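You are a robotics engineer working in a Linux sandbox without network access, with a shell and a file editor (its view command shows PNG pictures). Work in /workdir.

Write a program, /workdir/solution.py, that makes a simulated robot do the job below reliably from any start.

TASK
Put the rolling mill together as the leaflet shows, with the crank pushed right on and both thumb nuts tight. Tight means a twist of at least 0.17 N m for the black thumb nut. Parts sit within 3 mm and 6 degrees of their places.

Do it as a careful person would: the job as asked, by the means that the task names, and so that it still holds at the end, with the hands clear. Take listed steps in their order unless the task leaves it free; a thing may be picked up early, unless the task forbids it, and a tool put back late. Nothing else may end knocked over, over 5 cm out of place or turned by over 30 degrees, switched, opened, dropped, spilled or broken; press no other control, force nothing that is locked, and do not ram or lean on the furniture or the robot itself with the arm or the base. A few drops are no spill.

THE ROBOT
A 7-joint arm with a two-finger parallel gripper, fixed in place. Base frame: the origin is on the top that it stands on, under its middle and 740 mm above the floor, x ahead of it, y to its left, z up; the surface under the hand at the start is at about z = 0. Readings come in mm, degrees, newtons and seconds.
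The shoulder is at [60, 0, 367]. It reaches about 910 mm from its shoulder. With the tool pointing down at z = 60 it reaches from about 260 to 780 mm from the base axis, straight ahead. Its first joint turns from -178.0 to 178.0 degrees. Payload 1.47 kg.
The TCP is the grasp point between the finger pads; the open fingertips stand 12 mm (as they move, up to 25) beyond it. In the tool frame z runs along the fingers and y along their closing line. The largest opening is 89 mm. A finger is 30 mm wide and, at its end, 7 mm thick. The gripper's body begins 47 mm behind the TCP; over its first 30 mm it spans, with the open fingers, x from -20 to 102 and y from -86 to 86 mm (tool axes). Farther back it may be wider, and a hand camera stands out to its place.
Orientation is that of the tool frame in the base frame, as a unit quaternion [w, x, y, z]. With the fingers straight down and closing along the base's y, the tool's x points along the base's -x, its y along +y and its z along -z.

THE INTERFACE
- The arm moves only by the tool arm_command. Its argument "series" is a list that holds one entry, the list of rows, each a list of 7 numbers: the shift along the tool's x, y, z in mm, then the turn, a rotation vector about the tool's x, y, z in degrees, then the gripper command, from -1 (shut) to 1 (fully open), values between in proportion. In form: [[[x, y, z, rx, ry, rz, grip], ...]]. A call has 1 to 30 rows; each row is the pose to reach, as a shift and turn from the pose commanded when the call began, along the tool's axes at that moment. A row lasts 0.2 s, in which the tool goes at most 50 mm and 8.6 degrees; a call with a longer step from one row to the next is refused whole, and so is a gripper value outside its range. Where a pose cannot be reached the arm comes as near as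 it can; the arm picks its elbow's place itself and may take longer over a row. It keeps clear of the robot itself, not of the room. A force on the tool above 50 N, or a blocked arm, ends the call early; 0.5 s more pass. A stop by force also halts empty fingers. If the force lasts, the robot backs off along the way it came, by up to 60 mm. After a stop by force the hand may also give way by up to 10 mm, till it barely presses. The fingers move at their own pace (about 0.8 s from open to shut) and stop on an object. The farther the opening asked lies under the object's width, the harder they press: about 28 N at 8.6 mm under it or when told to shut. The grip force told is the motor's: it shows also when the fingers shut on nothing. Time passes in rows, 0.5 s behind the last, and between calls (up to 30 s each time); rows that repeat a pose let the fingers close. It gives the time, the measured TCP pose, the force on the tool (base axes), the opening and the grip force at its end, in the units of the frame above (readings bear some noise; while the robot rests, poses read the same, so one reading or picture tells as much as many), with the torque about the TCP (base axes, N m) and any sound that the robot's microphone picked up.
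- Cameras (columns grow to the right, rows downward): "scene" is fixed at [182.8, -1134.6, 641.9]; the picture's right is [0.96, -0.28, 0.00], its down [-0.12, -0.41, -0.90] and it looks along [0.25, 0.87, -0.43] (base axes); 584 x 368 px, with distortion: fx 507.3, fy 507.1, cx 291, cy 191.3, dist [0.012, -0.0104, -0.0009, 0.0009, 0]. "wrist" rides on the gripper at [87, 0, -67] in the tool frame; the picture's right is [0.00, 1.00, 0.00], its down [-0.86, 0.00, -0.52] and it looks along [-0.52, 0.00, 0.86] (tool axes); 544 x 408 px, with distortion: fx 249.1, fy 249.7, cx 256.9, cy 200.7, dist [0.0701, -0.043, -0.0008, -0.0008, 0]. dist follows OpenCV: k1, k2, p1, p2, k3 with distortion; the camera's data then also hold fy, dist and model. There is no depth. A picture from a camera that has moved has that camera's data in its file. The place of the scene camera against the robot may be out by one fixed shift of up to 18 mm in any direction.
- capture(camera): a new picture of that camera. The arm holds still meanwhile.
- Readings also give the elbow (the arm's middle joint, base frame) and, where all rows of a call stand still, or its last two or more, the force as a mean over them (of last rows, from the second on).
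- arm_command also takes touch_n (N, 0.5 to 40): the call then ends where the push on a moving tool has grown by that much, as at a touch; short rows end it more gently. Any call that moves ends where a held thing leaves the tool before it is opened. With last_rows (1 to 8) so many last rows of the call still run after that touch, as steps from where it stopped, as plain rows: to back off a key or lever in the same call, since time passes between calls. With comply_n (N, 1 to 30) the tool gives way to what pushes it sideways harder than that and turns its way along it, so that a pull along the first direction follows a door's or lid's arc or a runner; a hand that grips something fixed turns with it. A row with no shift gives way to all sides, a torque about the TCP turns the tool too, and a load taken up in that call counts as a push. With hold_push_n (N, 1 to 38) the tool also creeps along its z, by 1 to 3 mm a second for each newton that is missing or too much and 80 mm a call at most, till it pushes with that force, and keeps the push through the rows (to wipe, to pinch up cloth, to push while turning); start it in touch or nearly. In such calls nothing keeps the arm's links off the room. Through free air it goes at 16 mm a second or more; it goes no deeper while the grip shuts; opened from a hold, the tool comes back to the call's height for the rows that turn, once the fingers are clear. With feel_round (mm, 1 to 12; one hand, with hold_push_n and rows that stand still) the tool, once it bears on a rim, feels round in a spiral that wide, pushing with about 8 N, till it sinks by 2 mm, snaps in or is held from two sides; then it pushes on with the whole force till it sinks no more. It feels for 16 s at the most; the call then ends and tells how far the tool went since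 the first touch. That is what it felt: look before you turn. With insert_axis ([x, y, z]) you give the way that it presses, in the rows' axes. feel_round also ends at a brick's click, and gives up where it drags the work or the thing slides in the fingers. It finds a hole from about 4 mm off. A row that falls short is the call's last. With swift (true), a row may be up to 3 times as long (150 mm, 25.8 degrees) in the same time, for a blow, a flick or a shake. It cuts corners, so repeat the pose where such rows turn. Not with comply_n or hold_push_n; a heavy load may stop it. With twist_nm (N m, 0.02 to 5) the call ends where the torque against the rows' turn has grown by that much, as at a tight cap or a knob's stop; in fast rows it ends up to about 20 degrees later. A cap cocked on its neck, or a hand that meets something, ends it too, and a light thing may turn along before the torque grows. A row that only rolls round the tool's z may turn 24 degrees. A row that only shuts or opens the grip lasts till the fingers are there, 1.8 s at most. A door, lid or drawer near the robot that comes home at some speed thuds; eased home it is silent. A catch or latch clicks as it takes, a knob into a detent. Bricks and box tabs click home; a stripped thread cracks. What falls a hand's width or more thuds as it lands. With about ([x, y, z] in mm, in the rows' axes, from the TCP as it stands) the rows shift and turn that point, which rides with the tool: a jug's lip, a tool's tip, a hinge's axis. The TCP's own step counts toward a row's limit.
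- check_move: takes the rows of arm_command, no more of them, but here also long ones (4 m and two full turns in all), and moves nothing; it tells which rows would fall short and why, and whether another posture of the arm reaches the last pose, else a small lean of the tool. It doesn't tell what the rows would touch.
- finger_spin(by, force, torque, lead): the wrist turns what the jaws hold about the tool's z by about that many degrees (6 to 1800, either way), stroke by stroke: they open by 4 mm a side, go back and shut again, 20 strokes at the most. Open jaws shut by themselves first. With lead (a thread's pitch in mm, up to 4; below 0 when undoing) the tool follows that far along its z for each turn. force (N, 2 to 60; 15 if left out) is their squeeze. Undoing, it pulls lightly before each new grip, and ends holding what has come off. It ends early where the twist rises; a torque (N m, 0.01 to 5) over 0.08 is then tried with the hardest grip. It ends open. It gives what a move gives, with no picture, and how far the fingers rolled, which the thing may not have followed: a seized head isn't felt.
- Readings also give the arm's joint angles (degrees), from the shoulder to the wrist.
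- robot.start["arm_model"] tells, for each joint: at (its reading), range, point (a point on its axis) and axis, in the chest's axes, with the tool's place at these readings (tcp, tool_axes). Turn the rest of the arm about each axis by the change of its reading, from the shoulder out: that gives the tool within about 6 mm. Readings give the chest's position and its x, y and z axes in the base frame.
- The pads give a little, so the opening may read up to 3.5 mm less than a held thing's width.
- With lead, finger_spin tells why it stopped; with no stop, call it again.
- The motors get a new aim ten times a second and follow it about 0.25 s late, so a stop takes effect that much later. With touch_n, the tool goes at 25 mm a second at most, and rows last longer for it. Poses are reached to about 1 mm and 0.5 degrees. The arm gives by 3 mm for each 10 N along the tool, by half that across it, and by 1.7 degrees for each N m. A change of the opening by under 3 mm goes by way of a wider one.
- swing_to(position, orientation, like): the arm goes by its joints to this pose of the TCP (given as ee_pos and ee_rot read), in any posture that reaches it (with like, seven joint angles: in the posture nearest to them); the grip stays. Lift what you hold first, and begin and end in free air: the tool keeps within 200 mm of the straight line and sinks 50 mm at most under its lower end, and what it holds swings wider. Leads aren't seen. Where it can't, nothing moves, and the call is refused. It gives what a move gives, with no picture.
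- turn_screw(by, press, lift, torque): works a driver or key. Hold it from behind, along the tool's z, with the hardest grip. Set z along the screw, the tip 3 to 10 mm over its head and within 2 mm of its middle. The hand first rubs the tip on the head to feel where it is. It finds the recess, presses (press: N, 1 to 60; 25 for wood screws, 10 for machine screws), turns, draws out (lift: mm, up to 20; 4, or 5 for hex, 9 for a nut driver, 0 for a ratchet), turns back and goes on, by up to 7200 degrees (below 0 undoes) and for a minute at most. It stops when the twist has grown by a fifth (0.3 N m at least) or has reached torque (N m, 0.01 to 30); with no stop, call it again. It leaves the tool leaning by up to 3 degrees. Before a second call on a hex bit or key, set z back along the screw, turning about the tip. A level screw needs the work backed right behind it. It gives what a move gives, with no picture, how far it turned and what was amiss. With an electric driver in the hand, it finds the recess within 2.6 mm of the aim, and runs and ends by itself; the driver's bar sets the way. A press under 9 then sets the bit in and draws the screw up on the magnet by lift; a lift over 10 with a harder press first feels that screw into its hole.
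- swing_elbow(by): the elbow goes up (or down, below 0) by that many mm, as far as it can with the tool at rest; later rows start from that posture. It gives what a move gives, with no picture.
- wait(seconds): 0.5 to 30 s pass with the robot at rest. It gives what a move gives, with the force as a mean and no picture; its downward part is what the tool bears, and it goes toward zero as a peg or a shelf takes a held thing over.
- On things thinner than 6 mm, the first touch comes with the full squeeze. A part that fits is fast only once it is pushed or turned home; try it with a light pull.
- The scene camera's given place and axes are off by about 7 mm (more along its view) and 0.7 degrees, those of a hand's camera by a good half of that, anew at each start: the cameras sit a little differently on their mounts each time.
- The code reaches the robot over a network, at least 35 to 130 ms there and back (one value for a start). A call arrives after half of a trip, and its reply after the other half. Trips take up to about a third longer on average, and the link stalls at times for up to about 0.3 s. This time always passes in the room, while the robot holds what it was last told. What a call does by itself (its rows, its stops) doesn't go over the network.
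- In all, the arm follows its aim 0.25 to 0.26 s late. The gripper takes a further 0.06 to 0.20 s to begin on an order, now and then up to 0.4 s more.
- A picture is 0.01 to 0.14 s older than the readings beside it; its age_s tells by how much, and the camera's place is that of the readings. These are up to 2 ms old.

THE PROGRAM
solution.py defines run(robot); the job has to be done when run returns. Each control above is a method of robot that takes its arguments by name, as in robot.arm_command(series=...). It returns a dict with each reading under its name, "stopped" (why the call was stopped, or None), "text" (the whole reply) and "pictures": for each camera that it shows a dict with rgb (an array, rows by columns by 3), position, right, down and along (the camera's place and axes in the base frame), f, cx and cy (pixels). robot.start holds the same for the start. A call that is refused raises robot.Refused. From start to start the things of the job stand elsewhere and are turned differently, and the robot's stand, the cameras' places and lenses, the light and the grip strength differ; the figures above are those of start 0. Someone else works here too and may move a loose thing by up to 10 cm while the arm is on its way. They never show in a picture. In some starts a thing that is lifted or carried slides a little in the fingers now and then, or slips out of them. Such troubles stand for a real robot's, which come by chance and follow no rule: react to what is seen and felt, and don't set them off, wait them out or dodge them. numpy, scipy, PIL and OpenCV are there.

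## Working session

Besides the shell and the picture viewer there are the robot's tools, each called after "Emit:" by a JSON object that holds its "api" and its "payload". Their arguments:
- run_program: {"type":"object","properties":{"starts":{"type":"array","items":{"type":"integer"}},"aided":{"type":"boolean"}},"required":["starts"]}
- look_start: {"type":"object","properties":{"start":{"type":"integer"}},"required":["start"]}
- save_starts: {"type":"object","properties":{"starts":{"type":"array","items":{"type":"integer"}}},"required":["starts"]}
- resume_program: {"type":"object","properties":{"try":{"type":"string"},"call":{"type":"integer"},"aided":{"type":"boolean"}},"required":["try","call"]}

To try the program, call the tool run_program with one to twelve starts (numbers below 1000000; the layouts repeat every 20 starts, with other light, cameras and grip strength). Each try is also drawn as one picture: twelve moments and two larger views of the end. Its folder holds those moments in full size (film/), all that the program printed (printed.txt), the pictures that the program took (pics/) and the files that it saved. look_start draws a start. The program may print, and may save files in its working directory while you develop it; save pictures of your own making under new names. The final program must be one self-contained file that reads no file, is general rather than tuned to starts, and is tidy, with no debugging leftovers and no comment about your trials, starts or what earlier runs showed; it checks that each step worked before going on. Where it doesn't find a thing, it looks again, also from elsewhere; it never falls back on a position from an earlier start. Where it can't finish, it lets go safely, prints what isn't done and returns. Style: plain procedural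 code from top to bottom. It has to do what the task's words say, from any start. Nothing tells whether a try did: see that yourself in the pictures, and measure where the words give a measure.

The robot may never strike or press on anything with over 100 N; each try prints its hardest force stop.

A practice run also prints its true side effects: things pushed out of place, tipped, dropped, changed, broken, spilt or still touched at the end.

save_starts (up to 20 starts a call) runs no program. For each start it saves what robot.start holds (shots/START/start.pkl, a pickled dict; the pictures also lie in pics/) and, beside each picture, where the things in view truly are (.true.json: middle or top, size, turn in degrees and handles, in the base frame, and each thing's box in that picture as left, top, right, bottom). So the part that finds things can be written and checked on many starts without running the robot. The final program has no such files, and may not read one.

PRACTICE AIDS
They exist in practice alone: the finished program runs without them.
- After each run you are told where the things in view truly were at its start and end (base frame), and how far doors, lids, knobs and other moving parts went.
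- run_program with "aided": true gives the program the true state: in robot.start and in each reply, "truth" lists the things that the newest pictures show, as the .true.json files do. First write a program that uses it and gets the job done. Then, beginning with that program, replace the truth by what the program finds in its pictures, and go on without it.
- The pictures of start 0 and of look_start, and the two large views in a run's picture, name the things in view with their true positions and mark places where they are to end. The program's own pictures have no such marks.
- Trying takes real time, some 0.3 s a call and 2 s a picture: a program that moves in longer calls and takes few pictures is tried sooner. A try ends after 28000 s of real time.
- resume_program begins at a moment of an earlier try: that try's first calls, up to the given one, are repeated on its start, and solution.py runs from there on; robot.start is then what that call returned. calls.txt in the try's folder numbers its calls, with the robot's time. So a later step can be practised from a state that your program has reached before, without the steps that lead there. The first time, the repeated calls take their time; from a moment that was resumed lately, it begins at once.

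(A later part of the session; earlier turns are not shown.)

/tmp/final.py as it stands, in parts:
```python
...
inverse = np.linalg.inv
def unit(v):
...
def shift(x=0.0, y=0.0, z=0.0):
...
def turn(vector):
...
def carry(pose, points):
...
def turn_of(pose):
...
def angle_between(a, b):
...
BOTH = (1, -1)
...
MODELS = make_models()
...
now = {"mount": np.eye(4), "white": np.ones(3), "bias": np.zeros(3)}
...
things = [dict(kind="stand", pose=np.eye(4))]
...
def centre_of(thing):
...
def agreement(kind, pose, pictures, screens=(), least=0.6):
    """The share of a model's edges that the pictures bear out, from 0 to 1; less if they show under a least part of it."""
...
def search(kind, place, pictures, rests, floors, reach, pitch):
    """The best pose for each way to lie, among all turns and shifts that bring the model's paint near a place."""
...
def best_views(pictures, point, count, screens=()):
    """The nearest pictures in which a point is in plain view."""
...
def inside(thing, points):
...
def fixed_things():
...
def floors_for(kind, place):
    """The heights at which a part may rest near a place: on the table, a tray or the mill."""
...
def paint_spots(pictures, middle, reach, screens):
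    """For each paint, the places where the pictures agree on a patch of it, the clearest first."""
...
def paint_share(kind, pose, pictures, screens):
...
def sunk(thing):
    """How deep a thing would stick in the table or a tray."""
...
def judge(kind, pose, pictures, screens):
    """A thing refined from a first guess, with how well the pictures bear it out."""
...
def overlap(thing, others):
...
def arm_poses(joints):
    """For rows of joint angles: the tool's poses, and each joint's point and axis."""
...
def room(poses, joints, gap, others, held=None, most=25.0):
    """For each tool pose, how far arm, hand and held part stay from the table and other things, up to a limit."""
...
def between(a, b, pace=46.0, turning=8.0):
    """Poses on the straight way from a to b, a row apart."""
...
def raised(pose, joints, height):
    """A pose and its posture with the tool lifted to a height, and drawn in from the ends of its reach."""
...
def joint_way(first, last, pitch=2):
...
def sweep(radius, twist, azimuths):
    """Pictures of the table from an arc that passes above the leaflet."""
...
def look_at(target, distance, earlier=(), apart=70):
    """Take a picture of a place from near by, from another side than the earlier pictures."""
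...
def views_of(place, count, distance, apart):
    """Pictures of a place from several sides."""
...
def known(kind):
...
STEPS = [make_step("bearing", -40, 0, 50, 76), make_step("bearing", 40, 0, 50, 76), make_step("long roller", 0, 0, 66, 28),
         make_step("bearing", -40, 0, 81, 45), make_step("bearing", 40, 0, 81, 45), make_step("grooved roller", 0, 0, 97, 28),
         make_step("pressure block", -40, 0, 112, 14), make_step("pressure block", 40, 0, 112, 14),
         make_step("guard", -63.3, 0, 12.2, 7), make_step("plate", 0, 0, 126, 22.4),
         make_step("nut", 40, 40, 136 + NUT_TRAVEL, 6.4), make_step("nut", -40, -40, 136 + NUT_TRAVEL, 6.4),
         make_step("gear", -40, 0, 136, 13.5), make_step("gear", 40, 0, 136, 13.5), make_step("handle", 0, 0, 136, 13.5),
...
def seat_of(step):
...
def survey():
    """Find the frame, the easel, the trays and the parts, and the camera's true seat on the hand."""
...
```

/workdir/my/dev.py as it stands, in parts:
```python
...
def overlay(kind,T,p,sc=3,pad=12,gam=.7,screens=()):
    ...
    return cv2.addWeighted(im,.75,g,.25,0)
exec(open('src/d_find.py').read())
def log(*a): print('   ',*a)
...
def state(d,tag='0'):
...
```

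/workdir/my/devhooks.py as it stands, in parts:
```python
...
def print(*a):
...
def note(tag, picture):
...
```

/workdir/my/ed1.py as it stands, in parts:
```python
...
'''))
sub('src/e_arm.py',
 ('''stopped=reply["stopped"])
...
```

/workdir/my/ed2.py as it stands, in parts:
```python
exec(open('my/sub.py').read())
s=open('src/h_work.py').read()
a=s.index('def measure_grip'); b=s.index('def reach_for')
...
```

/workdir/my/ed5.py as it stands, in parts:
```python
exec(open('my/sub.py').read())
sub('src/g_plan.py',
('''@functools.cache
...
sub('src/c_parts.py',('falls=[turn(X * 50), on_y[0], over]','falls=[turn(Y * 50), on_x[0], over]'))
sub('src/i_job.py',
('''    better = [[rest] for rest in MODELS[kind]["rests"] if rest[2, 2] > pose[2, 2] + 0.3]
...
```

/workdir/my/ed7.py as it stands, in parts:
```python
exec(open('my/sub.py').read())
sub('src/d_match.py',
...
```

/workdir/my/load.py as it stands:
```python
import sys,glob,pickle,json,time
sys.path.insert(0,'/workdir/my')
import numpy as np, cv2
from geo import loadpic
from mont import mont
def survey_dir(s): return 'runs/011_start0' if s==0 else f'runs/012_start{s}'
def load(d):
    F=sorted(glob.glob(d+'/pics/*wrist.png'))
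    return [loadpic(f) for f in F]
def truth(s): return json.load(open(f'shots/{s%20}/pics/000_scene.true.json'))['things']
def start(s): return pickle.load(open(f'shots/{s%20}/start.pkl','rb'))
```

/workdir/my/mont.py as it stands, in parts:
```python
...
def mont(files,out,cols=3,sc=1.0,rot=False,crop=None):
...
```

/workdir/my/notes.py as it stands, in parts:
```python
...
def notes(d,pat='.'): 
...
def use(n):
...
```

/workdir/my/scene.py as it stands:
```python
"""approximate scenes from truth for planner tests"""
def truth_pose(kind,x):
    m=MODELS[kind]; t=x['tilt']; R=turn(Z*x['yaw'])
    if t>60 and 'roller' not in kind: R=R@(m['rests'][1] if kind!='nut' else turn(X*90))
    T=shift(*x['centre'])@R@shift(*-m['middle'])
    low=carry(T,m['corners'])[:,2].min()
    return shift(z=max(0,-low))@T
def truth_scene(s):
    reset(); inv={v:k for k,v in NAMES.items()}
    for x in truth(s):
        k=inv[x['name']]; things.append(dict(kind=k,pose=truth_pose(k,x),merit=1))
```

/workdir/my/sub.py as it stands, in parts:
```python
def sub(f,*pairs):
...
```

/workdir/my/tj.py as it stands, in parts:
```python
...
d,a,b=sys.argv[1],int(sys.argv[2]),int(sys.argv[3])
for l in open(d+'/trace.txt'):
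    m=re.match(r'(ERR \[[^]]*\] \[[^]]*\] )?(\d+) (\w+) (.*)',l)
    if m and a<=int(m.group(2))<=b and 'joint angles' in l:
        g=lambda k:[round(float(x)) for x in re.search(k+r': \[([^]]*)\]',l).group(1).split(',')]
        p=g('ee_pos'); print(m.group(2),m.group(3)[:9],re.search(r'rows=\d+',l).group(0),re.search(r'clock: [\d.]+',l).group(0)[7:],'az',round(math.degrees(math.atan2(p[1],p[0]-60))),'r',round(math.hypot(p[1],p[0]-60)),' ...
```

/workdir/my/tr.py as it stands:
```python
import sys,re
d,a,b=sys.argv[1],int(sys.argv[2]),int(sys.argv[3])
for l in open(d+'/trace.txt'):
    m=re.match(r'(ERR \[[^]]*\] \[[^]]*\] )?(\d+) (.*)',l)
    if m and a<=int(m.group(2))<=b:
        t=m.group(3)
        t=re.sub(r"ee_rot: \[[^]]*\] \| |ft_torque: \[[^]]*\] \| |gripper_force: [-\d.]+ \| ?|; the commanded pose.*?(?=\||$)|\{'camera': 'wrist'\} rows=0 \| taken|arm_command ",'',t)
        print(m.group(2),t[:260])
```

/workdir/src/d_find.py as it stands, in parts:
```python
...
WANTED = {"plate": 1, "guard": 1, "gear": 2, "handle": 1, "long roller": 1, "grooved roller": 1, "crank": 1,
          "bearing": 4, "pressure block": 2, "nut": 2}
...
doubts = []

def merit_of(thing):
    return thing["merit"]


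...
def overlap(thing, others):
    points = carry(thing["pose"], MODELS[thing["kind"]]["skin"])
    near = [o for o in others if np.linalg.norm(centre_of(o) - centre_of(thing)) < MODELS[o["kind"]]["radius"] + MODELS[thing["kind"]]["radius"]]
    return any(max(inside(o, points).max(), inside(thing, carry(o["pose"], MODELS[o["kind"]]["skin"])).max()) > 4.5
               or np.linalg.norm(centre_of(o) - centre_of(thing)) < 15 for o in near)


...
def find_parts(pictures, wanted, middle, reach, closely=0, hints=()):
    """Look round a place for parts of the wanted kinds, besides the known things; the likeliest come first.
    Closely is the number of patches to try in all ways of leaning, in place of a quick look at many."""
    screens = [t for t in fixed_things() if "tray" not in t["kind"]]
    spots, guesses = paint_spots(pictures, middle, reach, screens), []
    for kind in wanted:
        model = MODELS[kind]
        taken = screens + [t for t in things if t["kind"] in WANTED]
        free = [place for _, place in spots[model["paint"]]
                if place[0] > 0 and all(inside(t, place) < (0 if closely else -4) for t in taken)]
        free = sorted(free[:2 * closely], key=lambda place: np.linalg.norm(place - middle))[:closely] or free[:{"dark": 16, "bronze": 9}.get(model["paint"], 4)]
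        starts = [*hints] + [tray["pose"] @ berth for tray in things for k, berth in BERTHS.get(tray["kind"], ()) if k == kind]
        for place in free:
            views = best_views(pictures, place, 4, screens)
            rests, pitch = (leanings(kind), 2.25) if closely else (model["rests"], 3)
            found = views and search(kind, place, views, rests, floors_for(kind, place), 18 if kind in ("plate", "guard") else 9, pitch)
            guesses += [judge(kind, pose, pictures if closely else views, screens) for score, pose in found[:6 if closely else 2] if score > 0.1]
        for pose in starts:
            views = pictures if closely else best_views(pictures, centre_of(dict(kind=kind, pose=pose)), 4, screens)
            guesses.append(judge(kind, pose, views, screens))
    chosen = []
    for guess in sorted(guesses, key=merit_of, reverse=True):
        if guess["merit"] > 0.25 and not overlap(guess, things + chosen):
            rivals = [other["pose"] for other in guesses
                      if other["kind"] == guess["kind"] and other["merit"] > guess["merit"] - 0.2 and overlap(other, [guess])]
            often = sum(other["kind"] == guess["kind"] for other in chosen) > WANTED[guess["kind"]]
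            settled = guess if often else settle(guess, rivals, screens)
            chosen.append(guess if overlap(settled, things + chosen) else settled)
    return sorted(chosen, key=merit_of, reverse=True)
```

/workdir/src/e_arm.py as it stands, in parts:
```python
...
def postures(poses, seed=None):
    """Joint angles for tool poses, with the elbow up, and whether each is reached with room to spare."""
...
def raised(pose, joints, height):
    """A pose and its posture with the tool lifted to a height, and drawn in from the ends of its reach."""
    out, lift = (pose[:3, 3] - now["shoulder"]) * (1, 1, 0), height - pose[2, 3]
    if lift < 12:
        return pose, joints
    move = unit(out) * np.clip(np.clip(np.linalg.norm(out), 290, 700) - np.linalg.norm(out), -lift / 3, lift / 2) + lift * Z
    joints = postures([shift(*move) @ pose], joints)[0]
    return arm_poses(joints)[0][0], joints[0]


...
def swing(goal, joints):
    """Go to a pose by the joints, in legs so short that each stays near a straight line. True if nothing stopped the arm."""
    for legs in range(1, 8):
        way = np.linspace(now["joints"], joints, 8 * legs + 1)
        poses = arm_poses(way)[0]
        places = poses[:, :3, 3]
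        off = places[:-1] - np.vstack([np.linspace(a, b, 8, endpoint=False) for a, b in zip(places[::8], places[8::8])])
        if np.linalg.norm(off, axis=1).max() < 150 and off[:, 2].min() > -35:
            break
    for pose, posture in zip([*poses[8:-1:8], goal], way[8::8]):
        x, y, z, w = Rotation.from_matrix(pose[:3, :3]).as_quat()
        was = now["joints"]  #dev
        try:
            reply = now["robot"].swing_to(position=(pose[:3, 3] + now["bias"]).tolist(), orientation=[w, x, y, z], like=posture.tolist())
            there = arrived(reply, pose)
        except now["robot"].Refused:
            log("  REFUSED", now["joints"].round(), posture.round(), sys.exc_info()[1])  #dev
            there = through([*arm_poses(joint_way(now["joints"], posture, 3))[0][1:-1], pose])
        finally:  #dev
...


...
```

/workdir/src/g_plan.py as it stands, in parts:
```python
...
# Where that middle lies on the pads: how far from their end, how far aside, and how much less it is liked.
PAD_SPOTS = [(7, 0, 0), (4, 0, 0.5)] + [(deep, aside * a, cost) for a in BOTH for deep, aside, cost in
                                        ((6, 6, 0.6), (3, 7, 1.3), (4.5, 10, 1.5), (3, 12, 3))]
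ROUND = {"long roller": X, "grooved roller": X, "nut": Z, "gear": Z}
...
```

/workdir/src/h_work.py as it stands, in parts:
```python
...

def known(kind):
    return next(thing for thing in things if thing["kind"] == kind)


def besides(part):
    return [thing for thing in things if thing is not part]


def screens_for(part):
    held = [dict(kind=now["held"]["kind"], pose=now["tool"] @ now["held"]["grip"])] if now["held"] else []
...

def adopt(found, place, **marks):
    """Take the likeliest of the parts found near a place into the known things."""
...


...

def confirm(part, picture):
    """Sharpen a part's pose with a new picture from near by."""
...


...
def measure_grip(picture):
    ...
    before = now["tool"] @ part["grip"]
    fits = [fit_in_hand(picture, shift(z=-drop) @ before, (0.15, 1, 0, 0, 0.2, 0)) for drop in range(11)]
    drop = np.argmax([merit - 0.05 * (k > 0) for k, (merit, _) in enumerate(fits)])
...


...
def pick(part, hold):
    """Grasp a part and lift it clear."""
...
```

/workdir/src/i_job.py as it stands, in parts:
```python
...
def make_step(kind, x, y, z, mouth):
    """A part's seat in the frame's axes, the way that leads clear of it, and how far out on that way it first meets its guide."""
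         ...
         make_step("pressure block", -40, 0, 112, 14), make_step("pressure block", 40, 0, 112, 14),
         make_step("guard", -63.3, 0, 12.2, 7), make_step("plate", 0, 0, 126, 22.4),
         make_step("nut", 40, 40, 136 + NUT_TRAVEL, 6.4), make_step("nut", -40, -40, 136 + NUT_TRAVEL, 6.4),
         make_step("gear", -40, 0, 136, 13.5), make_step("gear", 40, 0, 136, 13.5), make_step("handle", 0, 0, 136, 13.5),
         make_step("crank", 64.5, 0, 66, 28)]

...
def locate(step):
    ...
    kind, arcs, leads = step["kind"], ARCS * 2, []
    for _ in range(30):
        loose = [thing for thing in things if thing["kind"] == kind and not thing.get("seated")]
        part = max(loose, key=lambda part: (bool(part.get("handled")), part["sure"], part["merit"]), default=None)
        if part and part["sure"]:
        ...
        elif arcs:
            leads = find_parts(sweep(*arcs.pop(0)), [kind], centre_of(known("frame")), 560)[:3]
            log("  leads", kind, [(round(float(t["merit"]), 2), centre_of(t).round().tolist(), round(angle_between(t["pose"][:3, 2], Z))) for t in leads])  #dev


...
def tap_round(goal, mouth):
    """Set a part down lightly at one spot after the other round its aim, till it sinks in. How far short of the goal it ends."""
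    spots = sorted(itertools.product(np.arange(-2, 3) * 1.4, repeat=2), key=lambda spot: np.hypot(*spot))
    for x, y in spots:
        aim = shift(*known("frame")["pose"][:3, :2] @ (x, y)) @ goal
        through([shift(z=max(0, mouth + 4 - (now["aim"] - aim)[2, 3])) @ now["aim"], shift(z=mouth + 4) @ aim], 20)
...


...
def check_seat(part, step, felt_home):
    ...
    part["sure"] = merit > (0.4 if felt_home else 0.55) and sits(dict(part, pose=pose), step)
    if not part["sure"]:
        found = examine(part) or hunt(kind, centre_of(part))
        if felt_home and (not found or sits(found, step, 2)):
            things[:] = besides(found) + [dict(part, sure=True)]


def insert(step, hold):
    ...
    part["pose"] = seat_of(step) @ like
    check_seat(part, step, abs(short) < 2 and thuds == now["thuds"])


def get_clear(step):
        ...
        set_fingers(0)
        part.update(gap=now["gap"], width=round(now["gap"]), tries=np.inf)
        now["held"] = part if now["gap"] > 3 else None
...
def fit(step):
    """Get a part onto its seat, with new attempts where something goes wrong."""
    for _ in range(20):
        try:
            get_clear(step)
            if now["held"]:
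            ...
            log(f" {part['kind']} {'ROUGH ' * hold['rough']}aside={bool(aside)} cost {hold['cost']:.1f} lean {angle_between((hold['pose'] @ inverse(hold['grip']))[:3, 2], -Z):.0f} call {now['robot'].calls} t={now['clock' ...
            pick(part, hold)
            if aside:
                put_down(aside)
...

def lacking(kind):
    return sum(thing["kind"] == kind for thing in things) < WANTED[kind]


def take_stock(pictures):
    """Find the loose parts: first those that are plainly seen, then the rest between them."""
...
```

View /workdir/my/t.png

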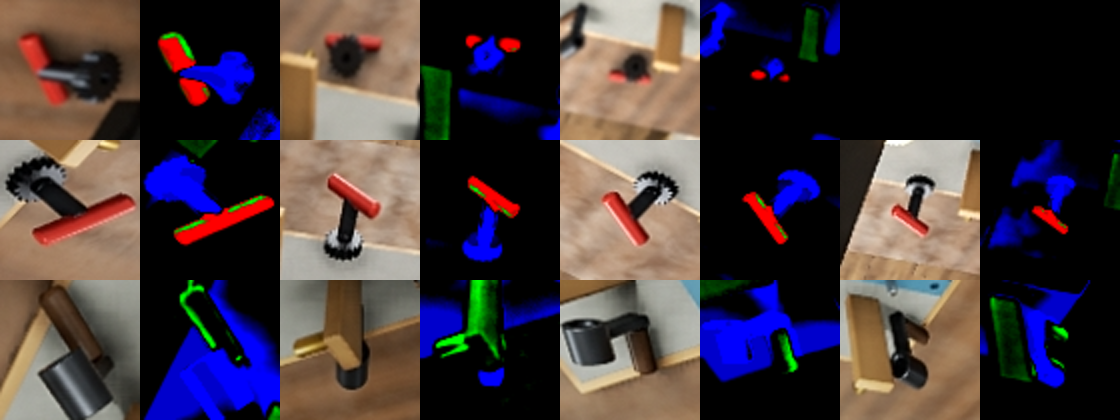

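```bash
cd /workdir && export OMP_NUM_THREADS=1 OPENBLAS_NUM_THREADS=1 && cat > my/w4.py <<'E'
exec(open('my/dev.py').read())
ims=[]
for d,c,kind in (('runs/025_start20',(763,405,12),'handle'),('runs/025_start38',(802,291,45),'handle'),('runs/023_start4',(646,357,37),'crank')):
    v=pickle.load(open(d+'/survey.pkl','rb')); P=v['pictures']; things[:]=v['things']; now.update(mount=v['mount'],white=v['white'])
    c=np.array(c,float); scr=things[:3]; m=MODELS[kind]
    sp=paint_spots(P,centre_of(known('frame')),560,scr)
    print(d,[(round(float(s),2),p.round().tolist()) for s,p in sp['dark'][:18] if min(np.linalg.norm((p-x['centre'])[:2]) for x in truth(int(d.split('start')[1])))>30])
    for s,place in [x for x in sp[m['paint']] if np.linalg.norm((x[1]-c)[:2])<45][:2]:
        V=best_views(P,place,4,scr)
        for reach in (9,24):
          for sc,T in search(kind,place,V,m['rests'],floors_for(kind,place),reach,3)[:2]:
            g=judge(kind,T,V,scr); print('  ',place,reach,round(float(sc),2),centre_of(g).round(),round(angle_between(g['pose'][:3,2],Z)),f"m {g['merit']:.2f} e {g['edges']:.2f} p {g['paint']:.2f} sunk {sunk(g):.1f}",overlap(g,things),[t['kind'] for t in things if overlap(g,[t])])
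E
python3 my/w4.py; grep found runs/025_start{20,38}/log.txt
```

```text
runs/025_start20 [(0.9, [774.0, 151.0, 12.0]), (0.64, [242.0, -145.0, 28.0]), (0.58, [-14.0, 207.0, 100.0]), (0.53, [198.0, -101.0, 28.0]), (0.51, [146.0, 47.0, 100.0]), (0.49, [362.0, 263.0, 142.0]), (0.46, [402.0, 219.0, 28.0]), (0.45, [142.0, 107.0, 100.0]), (0.44, [846.0, 215.0, 12.0]), (0.43, [-34.0, 179.0, 142.0]), (0.39, [666.0, 395.0, 12.0]), (0.38, [142.0, -5.0, 100.0]), (0.38, [474.0, -133.0, 12.0])]
   [786.23188788 407.2428568   12.        ] 9 0.17 [772. 402.  14.] 99 m 0.19 e 0.28 p 0.19 sunk -0.6 False []
   [786.23188788 407.2428568   12.        ] 9 0.12 [787. 405.  25.] 10 m 0.08 e 0.20 p 0.00 sunk 3.0 False []
   [786.23188788 407.2428568   12.        ] 24 0.17 [772. 402.  14.] 99 m 0.19 e 0.28 p 0.19 sunk -0.6 False []
   [786.23188788 407.2428568   12.        ] 24 0.14 [760. 406.  30.] 2 m 0.10 e 0.24 p 0.00 sunk -3.6 False []
   [754.23188788 427.2428568   12.        ] 9 0.23 [751. 422.  25.] 12 m 0.09 e 0.26 p 0.00 sunk 3.4 False []
   [754.23188788 427.2428568   12.        ] 9 0.2 [768. 408.  14.] 108 m 0.14 e 0.34 p 0.09 sunk 4.3 False []
   [754.23188788 427.2428568   12.        ] 24 0.23 [742. 408.  33.] 16 m 0.11 e 0.28 p 0.00 sunk -3.6 False []
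   [754.23188788 427.2428568   12.        ] 24 0.21 [789. 437.  11.] 94 m 0.25 e 0.33 p 0.32 sunk 4.1 False []
runs/025_start38 [(0.71, [290.0, -200.0, 28.0]), (0.63, [246.0, -152.0, 28.0]), (0.6, [730.0, 16.0, 28.0]), (0.58, [530.0, 284.0, 28.0]), (0.57, [142.0, 76.0, 100.0]), (0.54, [142.0, 48.0, 100.0]), (0.52, [926.0, -52.0, 12.0]), (0.49, [430.0, 180.0, 28.0]), (0.45, [490.0, 244.0, 28.0]), (0.44, [898.0, -52.0, 28.0]), (0.43, [262.0, 8.0, 28.0]), (0.41, [522.0, -188.0, 12.0]), (0.4, [474.0, 220.0, 28.0])]
   [805.83054108 292.33145298  50.        ] 9 0.19 [806. 295.  37.] 5 m 0.40 e 0.40 p 0.43 sunk -2.1 False []
   [805.83054108 292.33145298  50.        ] 9 0.12 [797. 317.  16.] 98 m 0.02 e 0.25 p 0.00 sunk 5.5 False []
   [805.83054108 292.33145298  50.        ] 24 0.24 [822. 312.  24.] 6 m 0.37 e 0.37 p 0.44 sunk 3.2 False []
   [805.83054108 292.33145298  50.        ] 24 0.18 [802. 291.  10.] 100 m -0.06 e 0.30 p 0.00 sunk 9.1 False []
   [833.83054108 320.33145298  28.        ] 9 0.21 [820. 311.  27.] 7 m 0.22 e 0.39 p 0.39 sunk 8.7 False []
   [833.83054108 320.33145298  28.        ] 9 0.17 [812. 308.  25.] 99 m 0.21 e 0.33 p 0.15 sunk -4.1 False []
   [833.83054108 320.33145298  28.        ] 24 0.22 [815. 304.  31.] 4 m 0.36 e 0.39 p 0.42 sunk 4.1 False []
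   [833.83054108 320.33145298  28.        ] 24 0.17 [812. 308.  25.] 99 m 0.21 e 0.33 p 0.15 sunk -4.1 False []
runs/023_start4 [(0.82, [763.0, 146.0, 12.0]), (0.62, [239.0, -158.0, 28.0]), (0.6, [195.0, -110.0, 28.0]), (0.54, [459.0, 290.0, 100.0]), (0.54, [483.0, 302.0, 28.0]), (0.53, [147.0, 54.0, 100.0]), (0.53, [447.0, 266.0, 28.0]), (0.46, [387.0, 202.0, 28.0]), (0.43, [523.0, 242.0, 12.0]), (0.43, [139.0, -122.0, 12.0]), (0.4, [423.0, 238.0, 28.0]), (0.36, [347.0, 246.0, 142.0]), (0.35, [55.0, 102.0, 142.0])]
   [634.60499217 346.21508345  12.        ] 9 0.18 [619. 336.  22.] 97 m 0.19 e 0.25 p 0.26 sunk -0.8 False []
   [634.60499217 346.21508345  12.        ] 9 0.17 [641. 355.  27.] 2 m 0.12 e 0.34 p 0.55 sunk 10.4 False []
   [634.60499217 346.21508345  12.        ] 24 0.36 [646. 357.  36.] 3 m 0.60 e 0.60 p 0.69 sunk 1.2 False []
   [634.60499217 346.21508345  12.        ] 24 0.21 [661. 359.  13.] 97 m 0.13 e 0.35 p 0.37 sunk 9.8 False []
runs/025_start20/log.txt:found ease 0.70 roll 0.61 gear 0.56 nut 0.82 nut 0.79 bear 0.71 bear 0.67 bear 0.66 pres 0.65 pres 0.63 cran 0.63 gear 0.61 gear 0.58 long 0.56 groo 0.53 guar 0.82? plat 0.75? bear 0.64?
runs/025_start38/log.txt:found ease 0.71 roll 0.66 gear 0.62 nut 0.85 nut 0.84 plat 0.83 bear 0.81 bear 0.80 bear 0.75 gear 0.72 gear 0.72 cran 0.70 long 0.70 groo 0.69 guar 0.92? pres 0.83? pres 0.79? bear 0.51?
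runs/025_start38/log.txt:  REFUSED [-12.  14.  -1. 140.  53.  17.  88.] [ -66.   22.    4.  141.   78.   61. -160.] it found no way there; nothing moved
runs/025_start38/log.txt:  REFUSED [-16.   8.   2. 155.  34. -14. -20.] [ -5. -12.   1. 149.  46.  25. -76.] it found no way there; nothing moved
```

```bash
cd /workdir && export OMP_NUM_THREADS=1 OPENBLAS_NUM_THREADS=1 && ls runs/025_start25/note_04[4-6]* && cat > my/w5.py <<'E'
exec(open('my/notes.py').read().split("if __name__")[0])
ims=[]
N=notes('runs/025_start25','04[45][0-9]_(after|exam)'); V=[use(n) for f,n in N]
T=seat_of(STEPS[15])@shift(-1.3); scr=[t for t in fixed_things() if 'tray' not in t['kind']]
for p in V:
    ims+=[overlay('crank',T,p,260,screens=scr)]; print(agreement('crank',T,[p],scr),paint_share('crank',T,[p],scr))
g=judge('crank',T,V[1:3],scr); print(g['merit'],g['edges'],g['paint'],(inverse(T)@g['pose'])[:3,3],overlap(g,things),[ (t['kind'],round(max(inside(t,carry(g['pose'],MODELS['crank']['skin'])).max(),inside(g,carry(t['pose'],MODELS[t['kind']]['skin'])).max()),1)) for t in things if overlap(g,[t])])
mont(ims,'my/t.png',5)
E
python3 my/w5.py
```

```text
runs/025_start25/note_0441_before.pkl
runs/025_start25/note_0445_closed.pkl
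runs/025_start25/note_0448_hover.pkl
runs/025_start25/note_0453_after.pkl
runs/025_start25/note_0459_examine.pkl
runs/025_start25/note_0459_examine2.pkl
runs/025_start25/note_0467_hunt.pkl
0.28664376598094604 0.31764705882352945
0.28403727488072333 0.30509803921568623
0.521200628510677 0.7061840120663649
0.6321648432046053 0.6321648432046053 0.6842577030812323 [-0.672975    0.36300165  0.06467376] True [('long roller', np.float64(5.4))]
```

View /workdir/my/t.png

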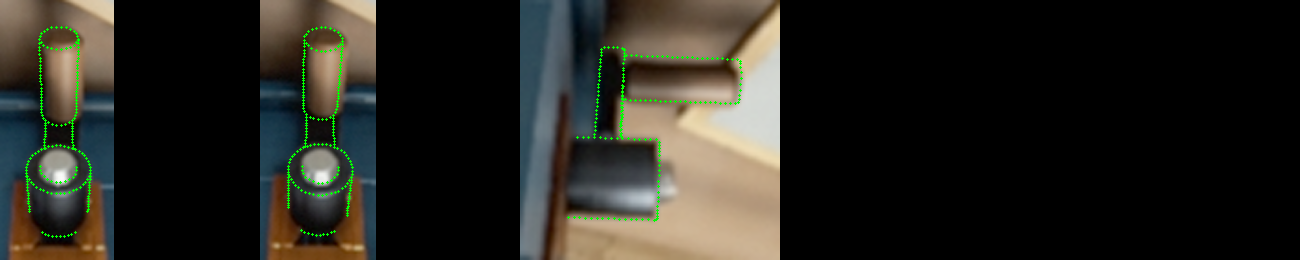

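```bash
cd /workdir && export OMP_NUM_THREADS=1 OPENBLAS_NUM_THREADS=1 && python3 my/tr.py runs/025_start30 358 366 | sed 's/joint angles.*//' ; grep -A14 "plate aside" runs/025_start30/log.txt | cut -c1-150; grep -B4 -A3 "tap 0.0 0.0" runs/025_start30/log.txt runs/025_start38/log.txt | cut -d/ -f3- | grep -v "tap [-1]\|tap 0.0 -" | cut -c1-150; ls runs/025_start30/note_0{29,3}* runs/025_start38/note_0{36,4[0-3]}* | xargs -n1 basename | tr '\n' ' '
```

```text
358 capture 
359 {} rows=5 | clock: 567.2 | ee_pos: [556.7, 282.5, 102.4] | ft_force: [-0.2, 0.4, -4.5] | finger_gap: 35.8 | 
360 {} rows=2 | clock: 568.5 | ee_pos: [557.4, 281.5, 190.0] | ft_force: [0.0, 0.1, -4.3] | finger_gap: 35.8 | 
361 swing_to {'position': [425.1386136415136, 124.73697737535971, 188.98571563999445], 'orientation': [np.float64(0.00019121633719673786), np.float64(0.9446078026700122), np.float64(0.32820079172514316), np.float64(-0.0005503473747415126)], 'like': [18.92952563854
362 capture 
363 {} rows=1 | clock: 571.4 | ee_pos: [425.6, 124.6, 185.8] | ft_force: [0.2, 0.2, -4.9] | finger_gap: 35.8 | 
364 {'touch_n': 8} rows=14 | clock: 574.6 | ee_pos: [427.0, 125.8, 161.0] | ft_force: [1.0, 1.2, 2.4] | finger_gap: 7.8 | 
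365 {} rows=1 | clock: 575.4 | ee_pos: [427.1, 125.9, 161.1] | ft_force: [2.8, 0.6, 1.1] | mean force: [2.89, 1.6, 0.37] | finger_gap: 7.8 | 
366 {} rows=2 | clock: 576.4 | ee_pos: [421.2, 123.6, 184.7] | ft_force: [-2.2, 2.6, -5.4] | finger_gap: 7.8 | 
 plate aside=False cost 2.4 lean 0 call 350 t=552
  confirm flat=True merit 0.77 moved 0.4 [0.4 0.3] tilt 0
  grasp off [0.3 0.6 0.1] gap 35.8 of 36 force [-0.2   0.19  0.72]
  closed 0.73 [-0.4  0.3  0. ] 0.1
  grip 0.59 drop 6 [0.15 0.15 0.26 0.39 0.53 0.58 0.59 0.56 0.33 0.25 0.2 ] SLID
  frame merit 0.72 moved [0.2 0.3] -0.2
   firm [0.1 0.1] -0.0
!! plate: it slipped in the fingers or out of them
!! plate: no place to put it down
!! plate: no place to put it down
!! plate: no place to put it down
!! plate: no place to put it down
!! plate: no place to put it down
!! plate: no place to put it down
!! plate: no place to put it down
log.txt-  DRIFT [ 22.   2.  -0. 125.  -0.  53. 164.] [  3.   3.  19. 124.  -1.  53. 165.]
log.txt-  grip 0.67 drop 0  
log.txt-  frame merit 0.73 moved [-0.3 -0.2] 0.0
log.txt-   firm [-0.2 -0.1] -0.0
log.txt:  tap 0.0 0.0 6.6
log.txt-  tap 0.0 1.4 6.3
--
log.txt-  SWUNG [  9.   3.  13. 125.  -1.  53. 165.] [ 22.   2.  -0. 125.  -0.  53. 164.] [  9.   2.  13. 125.  -1.  53. 164.] None
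log.txt-  grip 0.65 drop 0  
log.txt-  frame merit 0.75 moved [0.  0.2] 0.1
log.txt-   firm [0.  0.1] 0.1
log.txt:  tap 0.0 0.0 -0.3
log.txt-  after merit 0.71 True
log.txt-  sits [ 0.9 -0.2 -2. ] 1.0
log.txt-  sits [-0. -0. -0.] 0.0
--
log.txt-  SWUNG [-16.   8.   2. 155.  34. -14. -20.] [ -5. -12.   1. 149.  46.  25. -76.] [-17. -12.  13. 149.  50.  27. -79.] None
log.txt-  grip 0.82 drop 0  
log.txt-  frame merit 0.81 moved [ 0.3 -0. ] 0.2
log.txt-   firm [0.1 0. ] 0.0
log.txt:  tap 0.0 0.0 7.3
log.txt-  tap 0.0 1.4 7.2
--
log.txt-!! guard: it won't go in
log.txt-  grip 0.78 drop 0  
log.txt-  frame merit 0.81 moved [0.1 0.1] 0.1
log.txt-   firm [0.1 0.1] 0.0
log.txt:  tap 0.0 0.0 6.8
log.txt-  tap 0.0 1.4 7.0
note_0290_hover.pkl note_0344_hover.pkl note_0350_after.pkl note_0354_before.pkl note_0358_closed.pkl note_0362_hover.pkl note_0363_closed.pkl note_0367_hover.pkl note_0421_hover.pkl note_0435_after.pkl note_0439_before.pkl 
```

```bash
cd /workdir && export OMP_NUM_THREADS=1 OPENBLAS_NUM_THREADS=1 && python3 my/notes.py runs/025_start30 '0(29|3[0-9]).*(hover|closed)' 3
```

```text
(no output)
```

View /workdir/my/t.png

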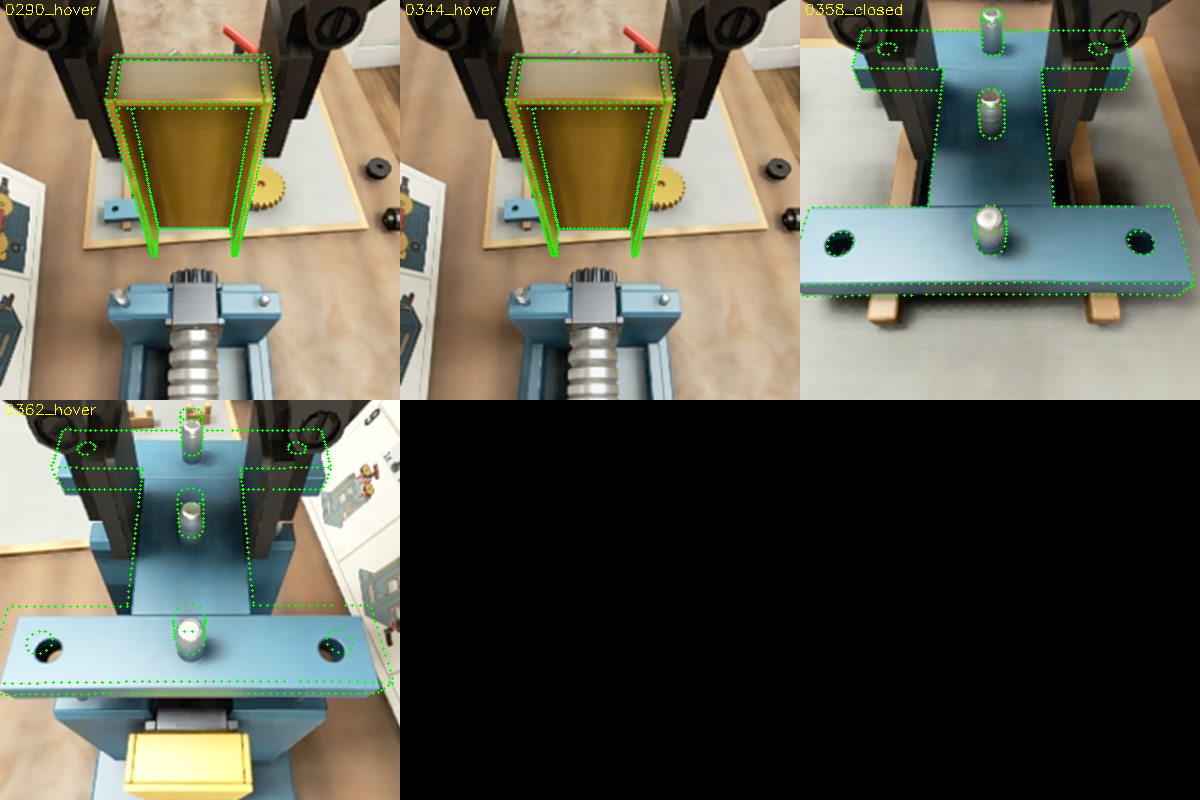

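```bash
cd /workdir && export OMP_NUM_THREADS=1 OPENBLAS_NUM_THREADS=1 && cat > my/w6.py <<'E'
exec(open('my/notes.py').read().split("if __name__")[0])
def rows(d,a,b):
    for l in open(d+'/trace.txt'):
        m=re.match(r'(ERR \[[^]]*\] \[[^]]*\] )?(\d+) (\w+) (.*)',l)
        if m and a<=int(m.group(2))<=b and 'ee_pos' in l:
            g=lambda k:np.array([float(x) for x in re.search(k+r': \[([^]]*)\]',l).group(1).split(',')])
            w,x,y,z=g('ee_rot'); T=shift(*g('ee_pos')); T[:3,:3]=Rotation.from_quat([x,y,z,w]).as_matrix(); yield int(m.group(2)),T,'touch_n' in l,g('ft_force'),g('ft_torque')
for d,a,b in [('runs/025_start30',290,346),('runs/025_start38',367,431),('runs/025_start36',388,398),('runs/025_start39',248,258)]:
    N=notes(d,'hover'); N=[(int(f.split('note_')[1][:4]),n) for f,n in N]
    out=[]
    for k,T,touch,F,M in rows(d,a-1,b):
        c,n=[x for x in N if x[0]<=max(k,a)][-1]; use(n)
        if k<c: continue
        if touch:
            T0=[r[1] for r in rows(d,c-1,c-1)][0]; bias=T0[:3,3]-n['tool'][:3,3]
            G=inverse(seat_of(STEPS[8]))@shift(*-bias)@T@n['held']['grip']; out.append(f"{k}:{G[:3,3].round(1)}{turn_of(G).round(1)}".replace('  ',' ').replace('[ ','['))
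    print(d,' '.join(out[:9]+['...']+out[-7:] if len(out)>16 else out))
E
python3 my/w6.py
```

```text
runs/025_start30 293:[0.2 1.4 6.5][0.1 -0.2 -0.1] 295:[-1.7 1.2 6.6][-0.2 -0.2 -0.1] 297:[0. -1.2 6.5][-0. -0.2 -0.1] 299:[0.2 1.6 6.2][-0. -0.2 -0.1] 301:[1.4 0.1 6.5][-0. -0.2 -0.1] 303:[-1.5 -2.  6.8][-0. -0.2 0.4] 305:[-0.5 0.9 6.4][-0. -0.2 0.3] 307:[1.2 -2.1 6.5][-0. -0.2 0.4] 309:[1.3 1.2 6.6][-0. -0.2 -0.2] ... 329:[0.2 2.8 6.4][0. -0.1 0. ] 331:[2.3 -1.1 6.7][-0.1 -0.1 0. ] 333:[1.6 1.8 6.7][0. -0.1 0. ] 335:[-3.1 -2.7 6.7][-0.1 -0.  0. ] 337:[-3.9 2.4 6.4][-0.1 -0.  0. ] 339:[2.2 -2.6 6.5][0.2 0. 0. ] 341:[1.5 2.1 6.4][0.1 0.1 0. ]
runs/025_start38 370:[0.1 0.2 7.3][0.5 0.1 -0.1] 372:[-0.8 0.2 6.9][0. -0.1 0.4] 374:[0.5 -1.3 7. ][-0.2 0.2 0.3] 376:[0.1 1.6 7.2][-0.2 0.2 0.3] 378:[2.9 0. 7. ][0.1 -0.1 -0.2] 380:[-0.9 -1.4 7.2][0.  0.1 -0.2] 382:[-1.3 1.3 7. ][0.  0.1 -0.2] 384:[1.8 -1.7 7.1][-0.1 0.1 -0.2] 386:[1.7 1.8 7. ][0.2 0.3 0.3] ... 414:[-2.7 3.  7.1][-0.  0.  0.3] 416:[2.6 -2.9 7.2][-0.1 0.6 -0.2] 418:[2.8 3. 7.1][0.  0.3 -0.1] 424:[0.2 0.2 6.9][-0. -0.5 0.3] 426:[-1.1 0.2 6.8][0. -0.4 0.3] 428:[0.4 -1.5 6.8][0. -0.4 0.3] 430:[-0.  1.8 6.9][0.1 0.1 0.1]
runs/025_start36 391:[-1.3 1.1 7. ][0.3 0.4 -0.3] 393:[-2.3 0.6 6.8][0.  0.3 -0. ] 395:[-0.2 -1.  6.7][-0.1 0.2 -0. ] 397:[0.2 1.9 6.5][0.1 -0.1 0.1]
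runs/025_start39 252:[-0.2 -0.5 6.6][-0.2 -0.1 0.1] 254:[-2. -0.4 6.6][-0.  0.1 -0.4] 256:[0.5 -1.  6.5][0.2 -0.5 0.1] 258:[-0.2 1.8 6.4][0.2 -0.3 0.1]
```

```bash
cd /workdir && export OMP_NUM_THREADS=1 OPENBLAS_NUM_THREADS=1 && python3 - <<'E'
s=open('my/w6.py').read()
s=s.replace("[('runs/025_start30',290,346),('runs/025_start38',367,431),('runs/025_start36',388,398),('runs/025_start39',248,258)]","[('runs/025_start30',344,349),('runs/025_start38',431,434),('runs/025_start36',398,401),('runs/025_start39',259,262),('runs/025_start20',220,225),('runs/025_start25',307,312)]")
exec(s)
E
cat > my/w7.py <<'E'
exec(open('my/notes.py').read().split("if __name__")[0])
d='runs/025_start38'; st=state(d,'8')
f,n=notes(d,'aside')[-1]; print(f); use(n)
E
python3 my/w7.py; python3 my/tj.py runs/025_start38 322 336
```

```text
runs/025_start30 347:[-0.2 0.5 -0.3][-0.  0.2 0. ]
runs/025_start38 430:[-0.  1.8 6.9][0.1 0.1 0.1] 432:[1.5 0.1 0.1][-0.  0.1 0.1]
runs/025_start36 397:[0.2 1.9 6.5][0.1 -0.1 0.1] 399:[0.5 0.8 -0.1][0. 0.2 0.1]
runs/025_start39 258:[-0.2 1.8 6.4][0.2 -0.3 0.1] 260:[0.9 0.2 -0.4][-0.  0.1 0.1]
runs/025_start20 222:[1.1 -1. -1.1][-0.1 -0.1 0.1]
runs/025_start25 308:[0.2 -1.1 7.1][-0.1 0.  0.2] 310:[-0.8 0.  0. ][0.1 0.1 -0.4]
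runs/025_start38/note_0329_aside.pkl
322 arm_comma rows=1 511.1 az -21 r 485 z 39 [-9, 56, -2, 85, -20, 75, -23] el 490 
324 arm_comma rows=3 512.4 az -21 r 484 z 99 [-9, 48, -2, 88, -20, 79, -24] el 524 
325 arm_comma rows=4 514.1 az -21 r 486 z 251 [-8, 34, -3, 84, -20, 95, -30] el 579 
326 swing_to rows=0 516.1 az -12 r 515 z 178 [-11, 16, -1, 126, 1, 30, -19] el 632 
327 swing_to rows=0 518.3 az -24 r 437 z 249 [-14, -2, 0, 167, 21, -36, -7] el 663 
328 arm_comma rows=2 519.3 az -24 r 439 z 158 [-16, 26, -1, 162, 11, -58, 3] el 607 
330 arm_comma rows=2 520.5 az -24 r 438 z 124 [-16, 36, -1, 159, 10, -64, 4] el 575 
331 arm_comma rows=14 523.5 az -24 r 437 z 100 [-16, 42, -1, 156, 10, -68, 5] el 550 STOP
332 arm_comma rows=1 524.7 az -24 r 437 z 100 [-16, 42, -1, 156, 10, -68, 5] el 550 
333 arm_comma rows=5 526.2 az -23 r 379 z 150 [-15, 28, 0, 171, 13, -69, 6] el 601 
334 arm_comma rows=1 527.8 az -23 r 380 z 191 [-13, 12, 1, 175, 16, -57, 3] el 643 
335 swing_to rows=0 530.5 az -44 r 433 z 201 [-36, -3, -7, 156, 5, 2, 49] el 664 
336 swing_to rows=0 532.4 az -72 r 370 z 322 [-70, -19, -2, 137, -1, 62, 91] el 661 
```

```bash
cd /workdir && export OMP_NUM_THREADS=1 OPENBLAS_NUM_THREADS=1 && cat > my/w7.py <<'E'
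exec(open('my/notes.py').read().split("if __name__")[0])
exec('def rows'+open('my/w6.py').read().split('def rows')[1].split('for d,a,b')[0])
d='runs/025_start38'; st=state(d,'8')
f,n=notes(d,'aside')[-1]; use(n)
T332=[r[1] for r in rows(d,332,332)][0]; T=[r[1] for r in rows(d,333,333)][0]
g=dict(n['held'],pose=T332@n['held']['grip']); things.append(g)
now.update(aim=T,tool=T,joints=np.array([-15, 28, 0, 171, 13, -69, 6.]),held=None,gap=62,opening=62)
def travel(goal,joints,gap):
    print('goal',goal[:3,3].round(),joints.round())
    start,first=now['aim'],now['joints']; print(room([start, goal], np.array([first, joints]), gap, things))
    for height in [0,190, 250, 320, 380, 440]:
        up, over = raised(start, first, height), raised(goal, joints, height)
        rise, across, fall = between(start, up[0], 22, 4), joint_way(up[1], over[1]), between(over[0], goal, 22, 4)
        poses = np.vstack([rise, arm_poses(across)[0], fall])
        way = np.vstack([np.linspace(first, up[1], len(rise)), across, np.linspace(over[1], joints, len(fall))])
        r=room(poses, way, gap, things); print(height,up[0][:3,3].round(),up[1].round(),len(rise),len(across),len(fall),r.min().round(1),r.argmin(),poses[:,2,3].min().round(),[t['kind'] for t in things if room(poses[r.argmin()][None],way[r.argmin()][None],gap,[t])[0]<=r.min()+.01])
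    raise SystemExit
look_at(centre_of(g),150+1.2*59)
E
python3 my/w7.py
```

```text
goal [ 504. -198.  183.] [-24.  15.   0. 124.   0.  41.  -0.]
[21.82405828 25.        ]
0 [ 410. -146.  150.] [-15.  28.   0. 171.  13. -69.   6.] 1 57 1 -1.1 36 106.0 ['guard']
190 [ 410. -146.  190.] [-13.  13.   0. 175.  15. -58.   3.] 2 51 1 3.7 26 140.0 ['guard']
250 [ 410. -147.  250.] [  4. -12. -10. 177.  33. -38. -12.] 5 46 4 -1.2 4 170.0 ['stand']
320 [ 410. -147.  320.] [-29. -37.  26. 174.  49.  -8. -22.] 8 37 7 -0.6 7 171.0 ['stand']
380 [ 410. -147.  380.] [-41. -52.  30. 169.  43.  13. -19.] 11 33 9 1.0 10 171.0 ['stand']
440 [ 410. -146.  440.] [-47. -59.  27. 161.  38.  27. -18.] 14 34 12 -14.4 13 170.0 ['stand']
```

```bash
cd /workdir && export OMP_NUM_THREADS=1 OPENBLAS_NUM_THREADS=1 && python3 - <<'E'
exec(open('my/sub.py').read())
sub('src/e_arm.py',('''    """A pose and its posture with the tool lifted to a height, and drawn in from the ends of its reach."""
    out, lift = (pose[:3, 3] - now["shoulder"]) * (1, 1, 0), height - pose[2, 3]
    if lift < 12:
        return pose, joints
    move = unit(out) * np.clip(np.clip(np.linalg.norm(out), 290, 700) - np.linalg.norm(out), -lift / 3, lift / 2) + lift * Z
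    joints = postures([shift(*move) @ pose], joints)[0]
''','''    """A pose and its posture with the tool lifted to a height, straightened on the way and kept from the ends of its reach."""
    place, along, lift = pose[:3, 3], pose[:3, 2], height - pose[2, 3]
    if lift < 12:
        return pose, joints
    pose = shift(*place) @ turn(unit(np.cross(along, -Z)) * np.clip(lift / 4 - 10, 0, angle_between(along, -Z))) @ shift(*-place) @ pose
    out = (place - 247 * pose[:3, 2] - now["shoulder"]) * (1, 1, 0)
    move = unit(out) * np.clip(np.clip(np.linalg.norm(out), 290, 620) - np.linalg.norm(out), -lift * 0.8, lift / 2) + lift * Z
    joints = postures([shift(*move) @ pose], joints)[0]
'''),
('    for legs in range(1, 8):\n','    for legs in range(int(np.abs(joints - now["joints"]).max() / 150) + 1, 8):\n'))
sub('src/d_find.py',('''floors_for(kind, place), 18 if kind in ("plate", "guard") else 9, pitch)''','''floors_for(kind, place), 9 if model["radius"] < 30 else 18, pitch)'''),
('''    return any(max(inside(o, points).max(), inside(thing, carry(o["pose"], MODELS[o["kind"]]["skin"])).max()) > 4.5
''','''    deep = 6.5 if thing["kind"] == "crank" else 4.5
    return any(max(inside(o, points).max(), inside(thing, carry(o["pose"], MODELS[o["kind"]]["skin"])).max()) > deep
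'''))
open('src/d_find.py','a').write('''

def leads_for(kind, pictures):
    """Where a missing part may lie: its likeliest fits, and the clearest patches of its paint that nothing explains."""
    solid, middle = [t for t in things if "tray" not in t["kind"]], centre_of(known("frame"))
    leads = find_parts(pictures, [kind], middle, 560)[:2]
    for strength, place in paint_spots(pictures, middle, 560, solid)[MODELS[kind]["paint"]]:
        fresh = all(np.linalg.norm(centre_of(t) - place) > 50 for t in leads + doubts if t["kind"] == kind and t["merit"] < 0.45 or t["kind"] == kind and t in leads)
    return sorted(leads, key=merit_of, reverse=True)[:4]
''')
s=open('src/d_find.py').read()
a=s.index('        fresh = all(')
s=s[:a]+'''        tried = [t for t in doubts if t["kind"] == kind and t["merit"] < 0.45]
        fresh = all(np.linalg.norm(centre_of(t) - place) > 50 for t in leads + tried) and all(inside(t, place) < -12 for t in solid)
        if strength > 0.3 and place[0] > 0 and place[2] < 60 and fresh:
            leads.append(dict(kind=kind, pose=shift(*place - MODELS[kind]["middle"]), merit=min(0.44, 0.6 * strength), sure=False))
    return sorted(leads, key=merit_of, reverse=True)[:4]
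'''
s=s.replace('''def merit_of(thing):''','''def known(kind):
    return next(thing for thing in things if thing["kind"] == kind)


def lacking(kind):
    return sum(thing["kind"] == kind for thing in things) < WANTED[kind]


def merit_of(thing):''')
open('src/d_find.py','w').write(s)
s=open('src/h_work.py').read()
s=s.replace('''def known(kind):
    return next(thing for thing in things if thing["kind"] == kind)


''','')
a=s.index('def adopt('); b=s.index('def confirm(')
s=s[:a]+'''def adopt(kind, place, views, reach, closely, hints):
    """Take the likeliest part of a kind that the views show near a place into the known things, with any others plainly seen there."""
    found = find_parts(views, [other for other in WANTED if other == kind or lacking(other)], place, reach, closely, hints)
    log("  look", closely, kind, place.round(), [(t["kind"][:4] * (t["kind"] != kind), round(float(t["merit"]), 2), centre_of(t).round().tolist(), round(angle_between(t["pose"][:3, 2], Z))) for t in found[:3]])  #dev
    part = max((t for t in found if t["kind"] == kind and t["merit"] > 0.35), default=None,
               key=lambda part: part["merit"] - np.linalg.norm((centre_of(part) - place)[:2]) / 700)
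    things.extend(t for t in found if t is part or t["merit"] > 0.6 and np.linalg.norm((centre_of(t) - centre_of(known("frame")))[:2]) > 90)
    return part


def examine(part):
    """Look from two sides at where a part was thought to be, and put what is found there in its stead."""
    kind, place = part["kind"], centre_of(part)
    part["looks"] = part.get("looks", 0) + 1
    if part["looks"] > 3:
        things[:] = besides(part)
    views = views_of(place, 2, 150 + 1.2 * MODELS[kind]["radius"], 70)
    things[:] = besides(part)
    note("examine", views[0]); note("examine2", views[1])  #dev
    new = adopt(kind, place, views, 120, 3, [part["pose"]])
    if new:
        new.update(handled=part.get("handled"), examined=True, sure=np.linalg.norm(centre_of(new) - place) < (45 if new["merit"] > 0.5 else 15))
    else:
        doubts.append(dict(part))
    return new


def hunt(kind, place, hints=()):
    """Look from all sides round a place for a part that was dropped or moved there."""
    place = np.r_[place[:2], 25]
    views = views_of(place, 4, 290, 85)
    for view in views: note("hunt", view)  #dev
    part = adopt(kind, place, views, 240, 6, hints)
    if part:
        part["handled"] = True
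    return part


'''+s[b:]
open('src/h_work.py','w').write(s)
sub('src/h_work.py',('for drop in range(11)]','for drop in range(11 if part["tries"] < np.inf else 25)]'))
sub('src/g_plan.py',('''PAD_SPOTS = [(7, 0, 0), (4, 0, 0.5)] + [(deep, aside * a, cost) for a in BOTH for deep, aside, cost in
                                        ((6, 6, 0.6), (3, 7, 1.3), (4.5, 10, 1.5), (3, 12, 3))]''',
'''PAD_SPOTS = [(11, 0, 0), (7, 0, 0.4), (4, 0, 1)] + [(deep, aside * a, cost) for a in BOTH for deep, aside, cost in
                                                     ((6, 6, 0.9), (3, 7, 1.7), (4.5, 10, 1.9), (3, 12, 3.4))]'''))
sub('src/i_job.py',('''def lacking(kind):
    return sum(thing["kind"] == kind for thing in things) < WANTED[kind]


''',''),
('find_parts(sweep(*arcs.pop(0)), [kind], centre_of(known("frame")), 560)[:3]','leads_for(kind, sweep(*arcs.pop(0)))'),
('make_step("guard", -63.3, 0, 12.2, 7)','make_step("guard", -62.9, 0, 12.2, 7)'),('make_step("crank", 64.5,','make_step("crank", 63.8,'),
('abs(short) < 2 and thuds','-4 < short < 2 and thuds'),
('''    spots = sorted(itertools.product(np.arange(-2, 3) * 1.4, repeat=2), key=lambda spot: np.hypot(*spot))
    for x, y in spots:
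''','''    for k in range(32):
        x, y = np.sqrt(k) * 0.5 * np.cos(2.4 * k), np.sqrt(k) * 0.3 * np.sin(2.4 * k)
'''),
('part.update(gap=now["gap"], width=round(now["gap"]), tries=np.inf)','part.update(gap=now["gap"], width=max(part["width"], round(now["gap"])), tries=np.inf)'),
('''    for _ in range(20):
        try:
            get_clear''','''    for _ in range(30):
        try:
            get_clear'''),
('''            pick(part, hold)
''','''            if not part["sure"]:
                examine(part)
                continue
            pick(part, hold)
'''))
E
python3 my/w7.py; cat > my/w8.py <<'E'
exec(open('my/dev.py').read())
for d,kind in (('runs/025_start20','handle'),('runs/025_start38','handle'),('runs/023_start4','crank'),('runs/025_start36','bearing')):
    v=pickle.load(open(d+'/survey.pkl','rb')); P=v['pictures']; state(d)
    for S in (P[1:8],):
        print(d,[(round(float(t["merit"]), 2), centre_of(t).round().tolist()) for t in leads_for(kind,S)])
E
python3 my/w8.py
```

```text
goal [ 504. -198.  183.] [-24.  15.   0. 124.   0.  41.  -0.]
[21.82405828 25.        ]
0 [ 410. -146.  150.] [-15.  28.   0. 171.  13. -69.   6.] 1 57 1 -1.1 36 106.0 ['guard']
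190 [ 429. -152.  190.] [-13.  14.   0. 172.  16. -55.   2.] 3 49 1 6.5 28 144.0 ['guard']
250 [ 457. -162.  250.] [-50. -15.  36. 161.  26.  -3.  -8.] 6 29 4 21.8 0 166.0 ['stand']
320 [ 410. -146.  320.] [-43. -31.  21. 151.  13.  42.  -2.] 9 20 7 21.8 0 169.0 ['stand']
380 [ 410. -146.  380.] [-47. -23.  21. 129.   9.  70.  -0.] 12 14 9 21.8 0 169.0 ['stand']
440 [ 410. -147.  440.] [-49. -21.  22. 118.   8.  82.   0.] 14 14 12 21.8 0 170.0 ['stand']
runs/025_start20 []
runs/025_start38 [(0.6, [802.0, 292.0, 34.0])]
runs/023_start4 [(0.5, [654.0, 369.0, 20.0]), (0.43, [554.0, 248.0, 27.0]), (0.35, [479.0, 298.0, 50.0]), (0.27, [135.0, -122.0, 12.0])]
runs/025_start36 []
```

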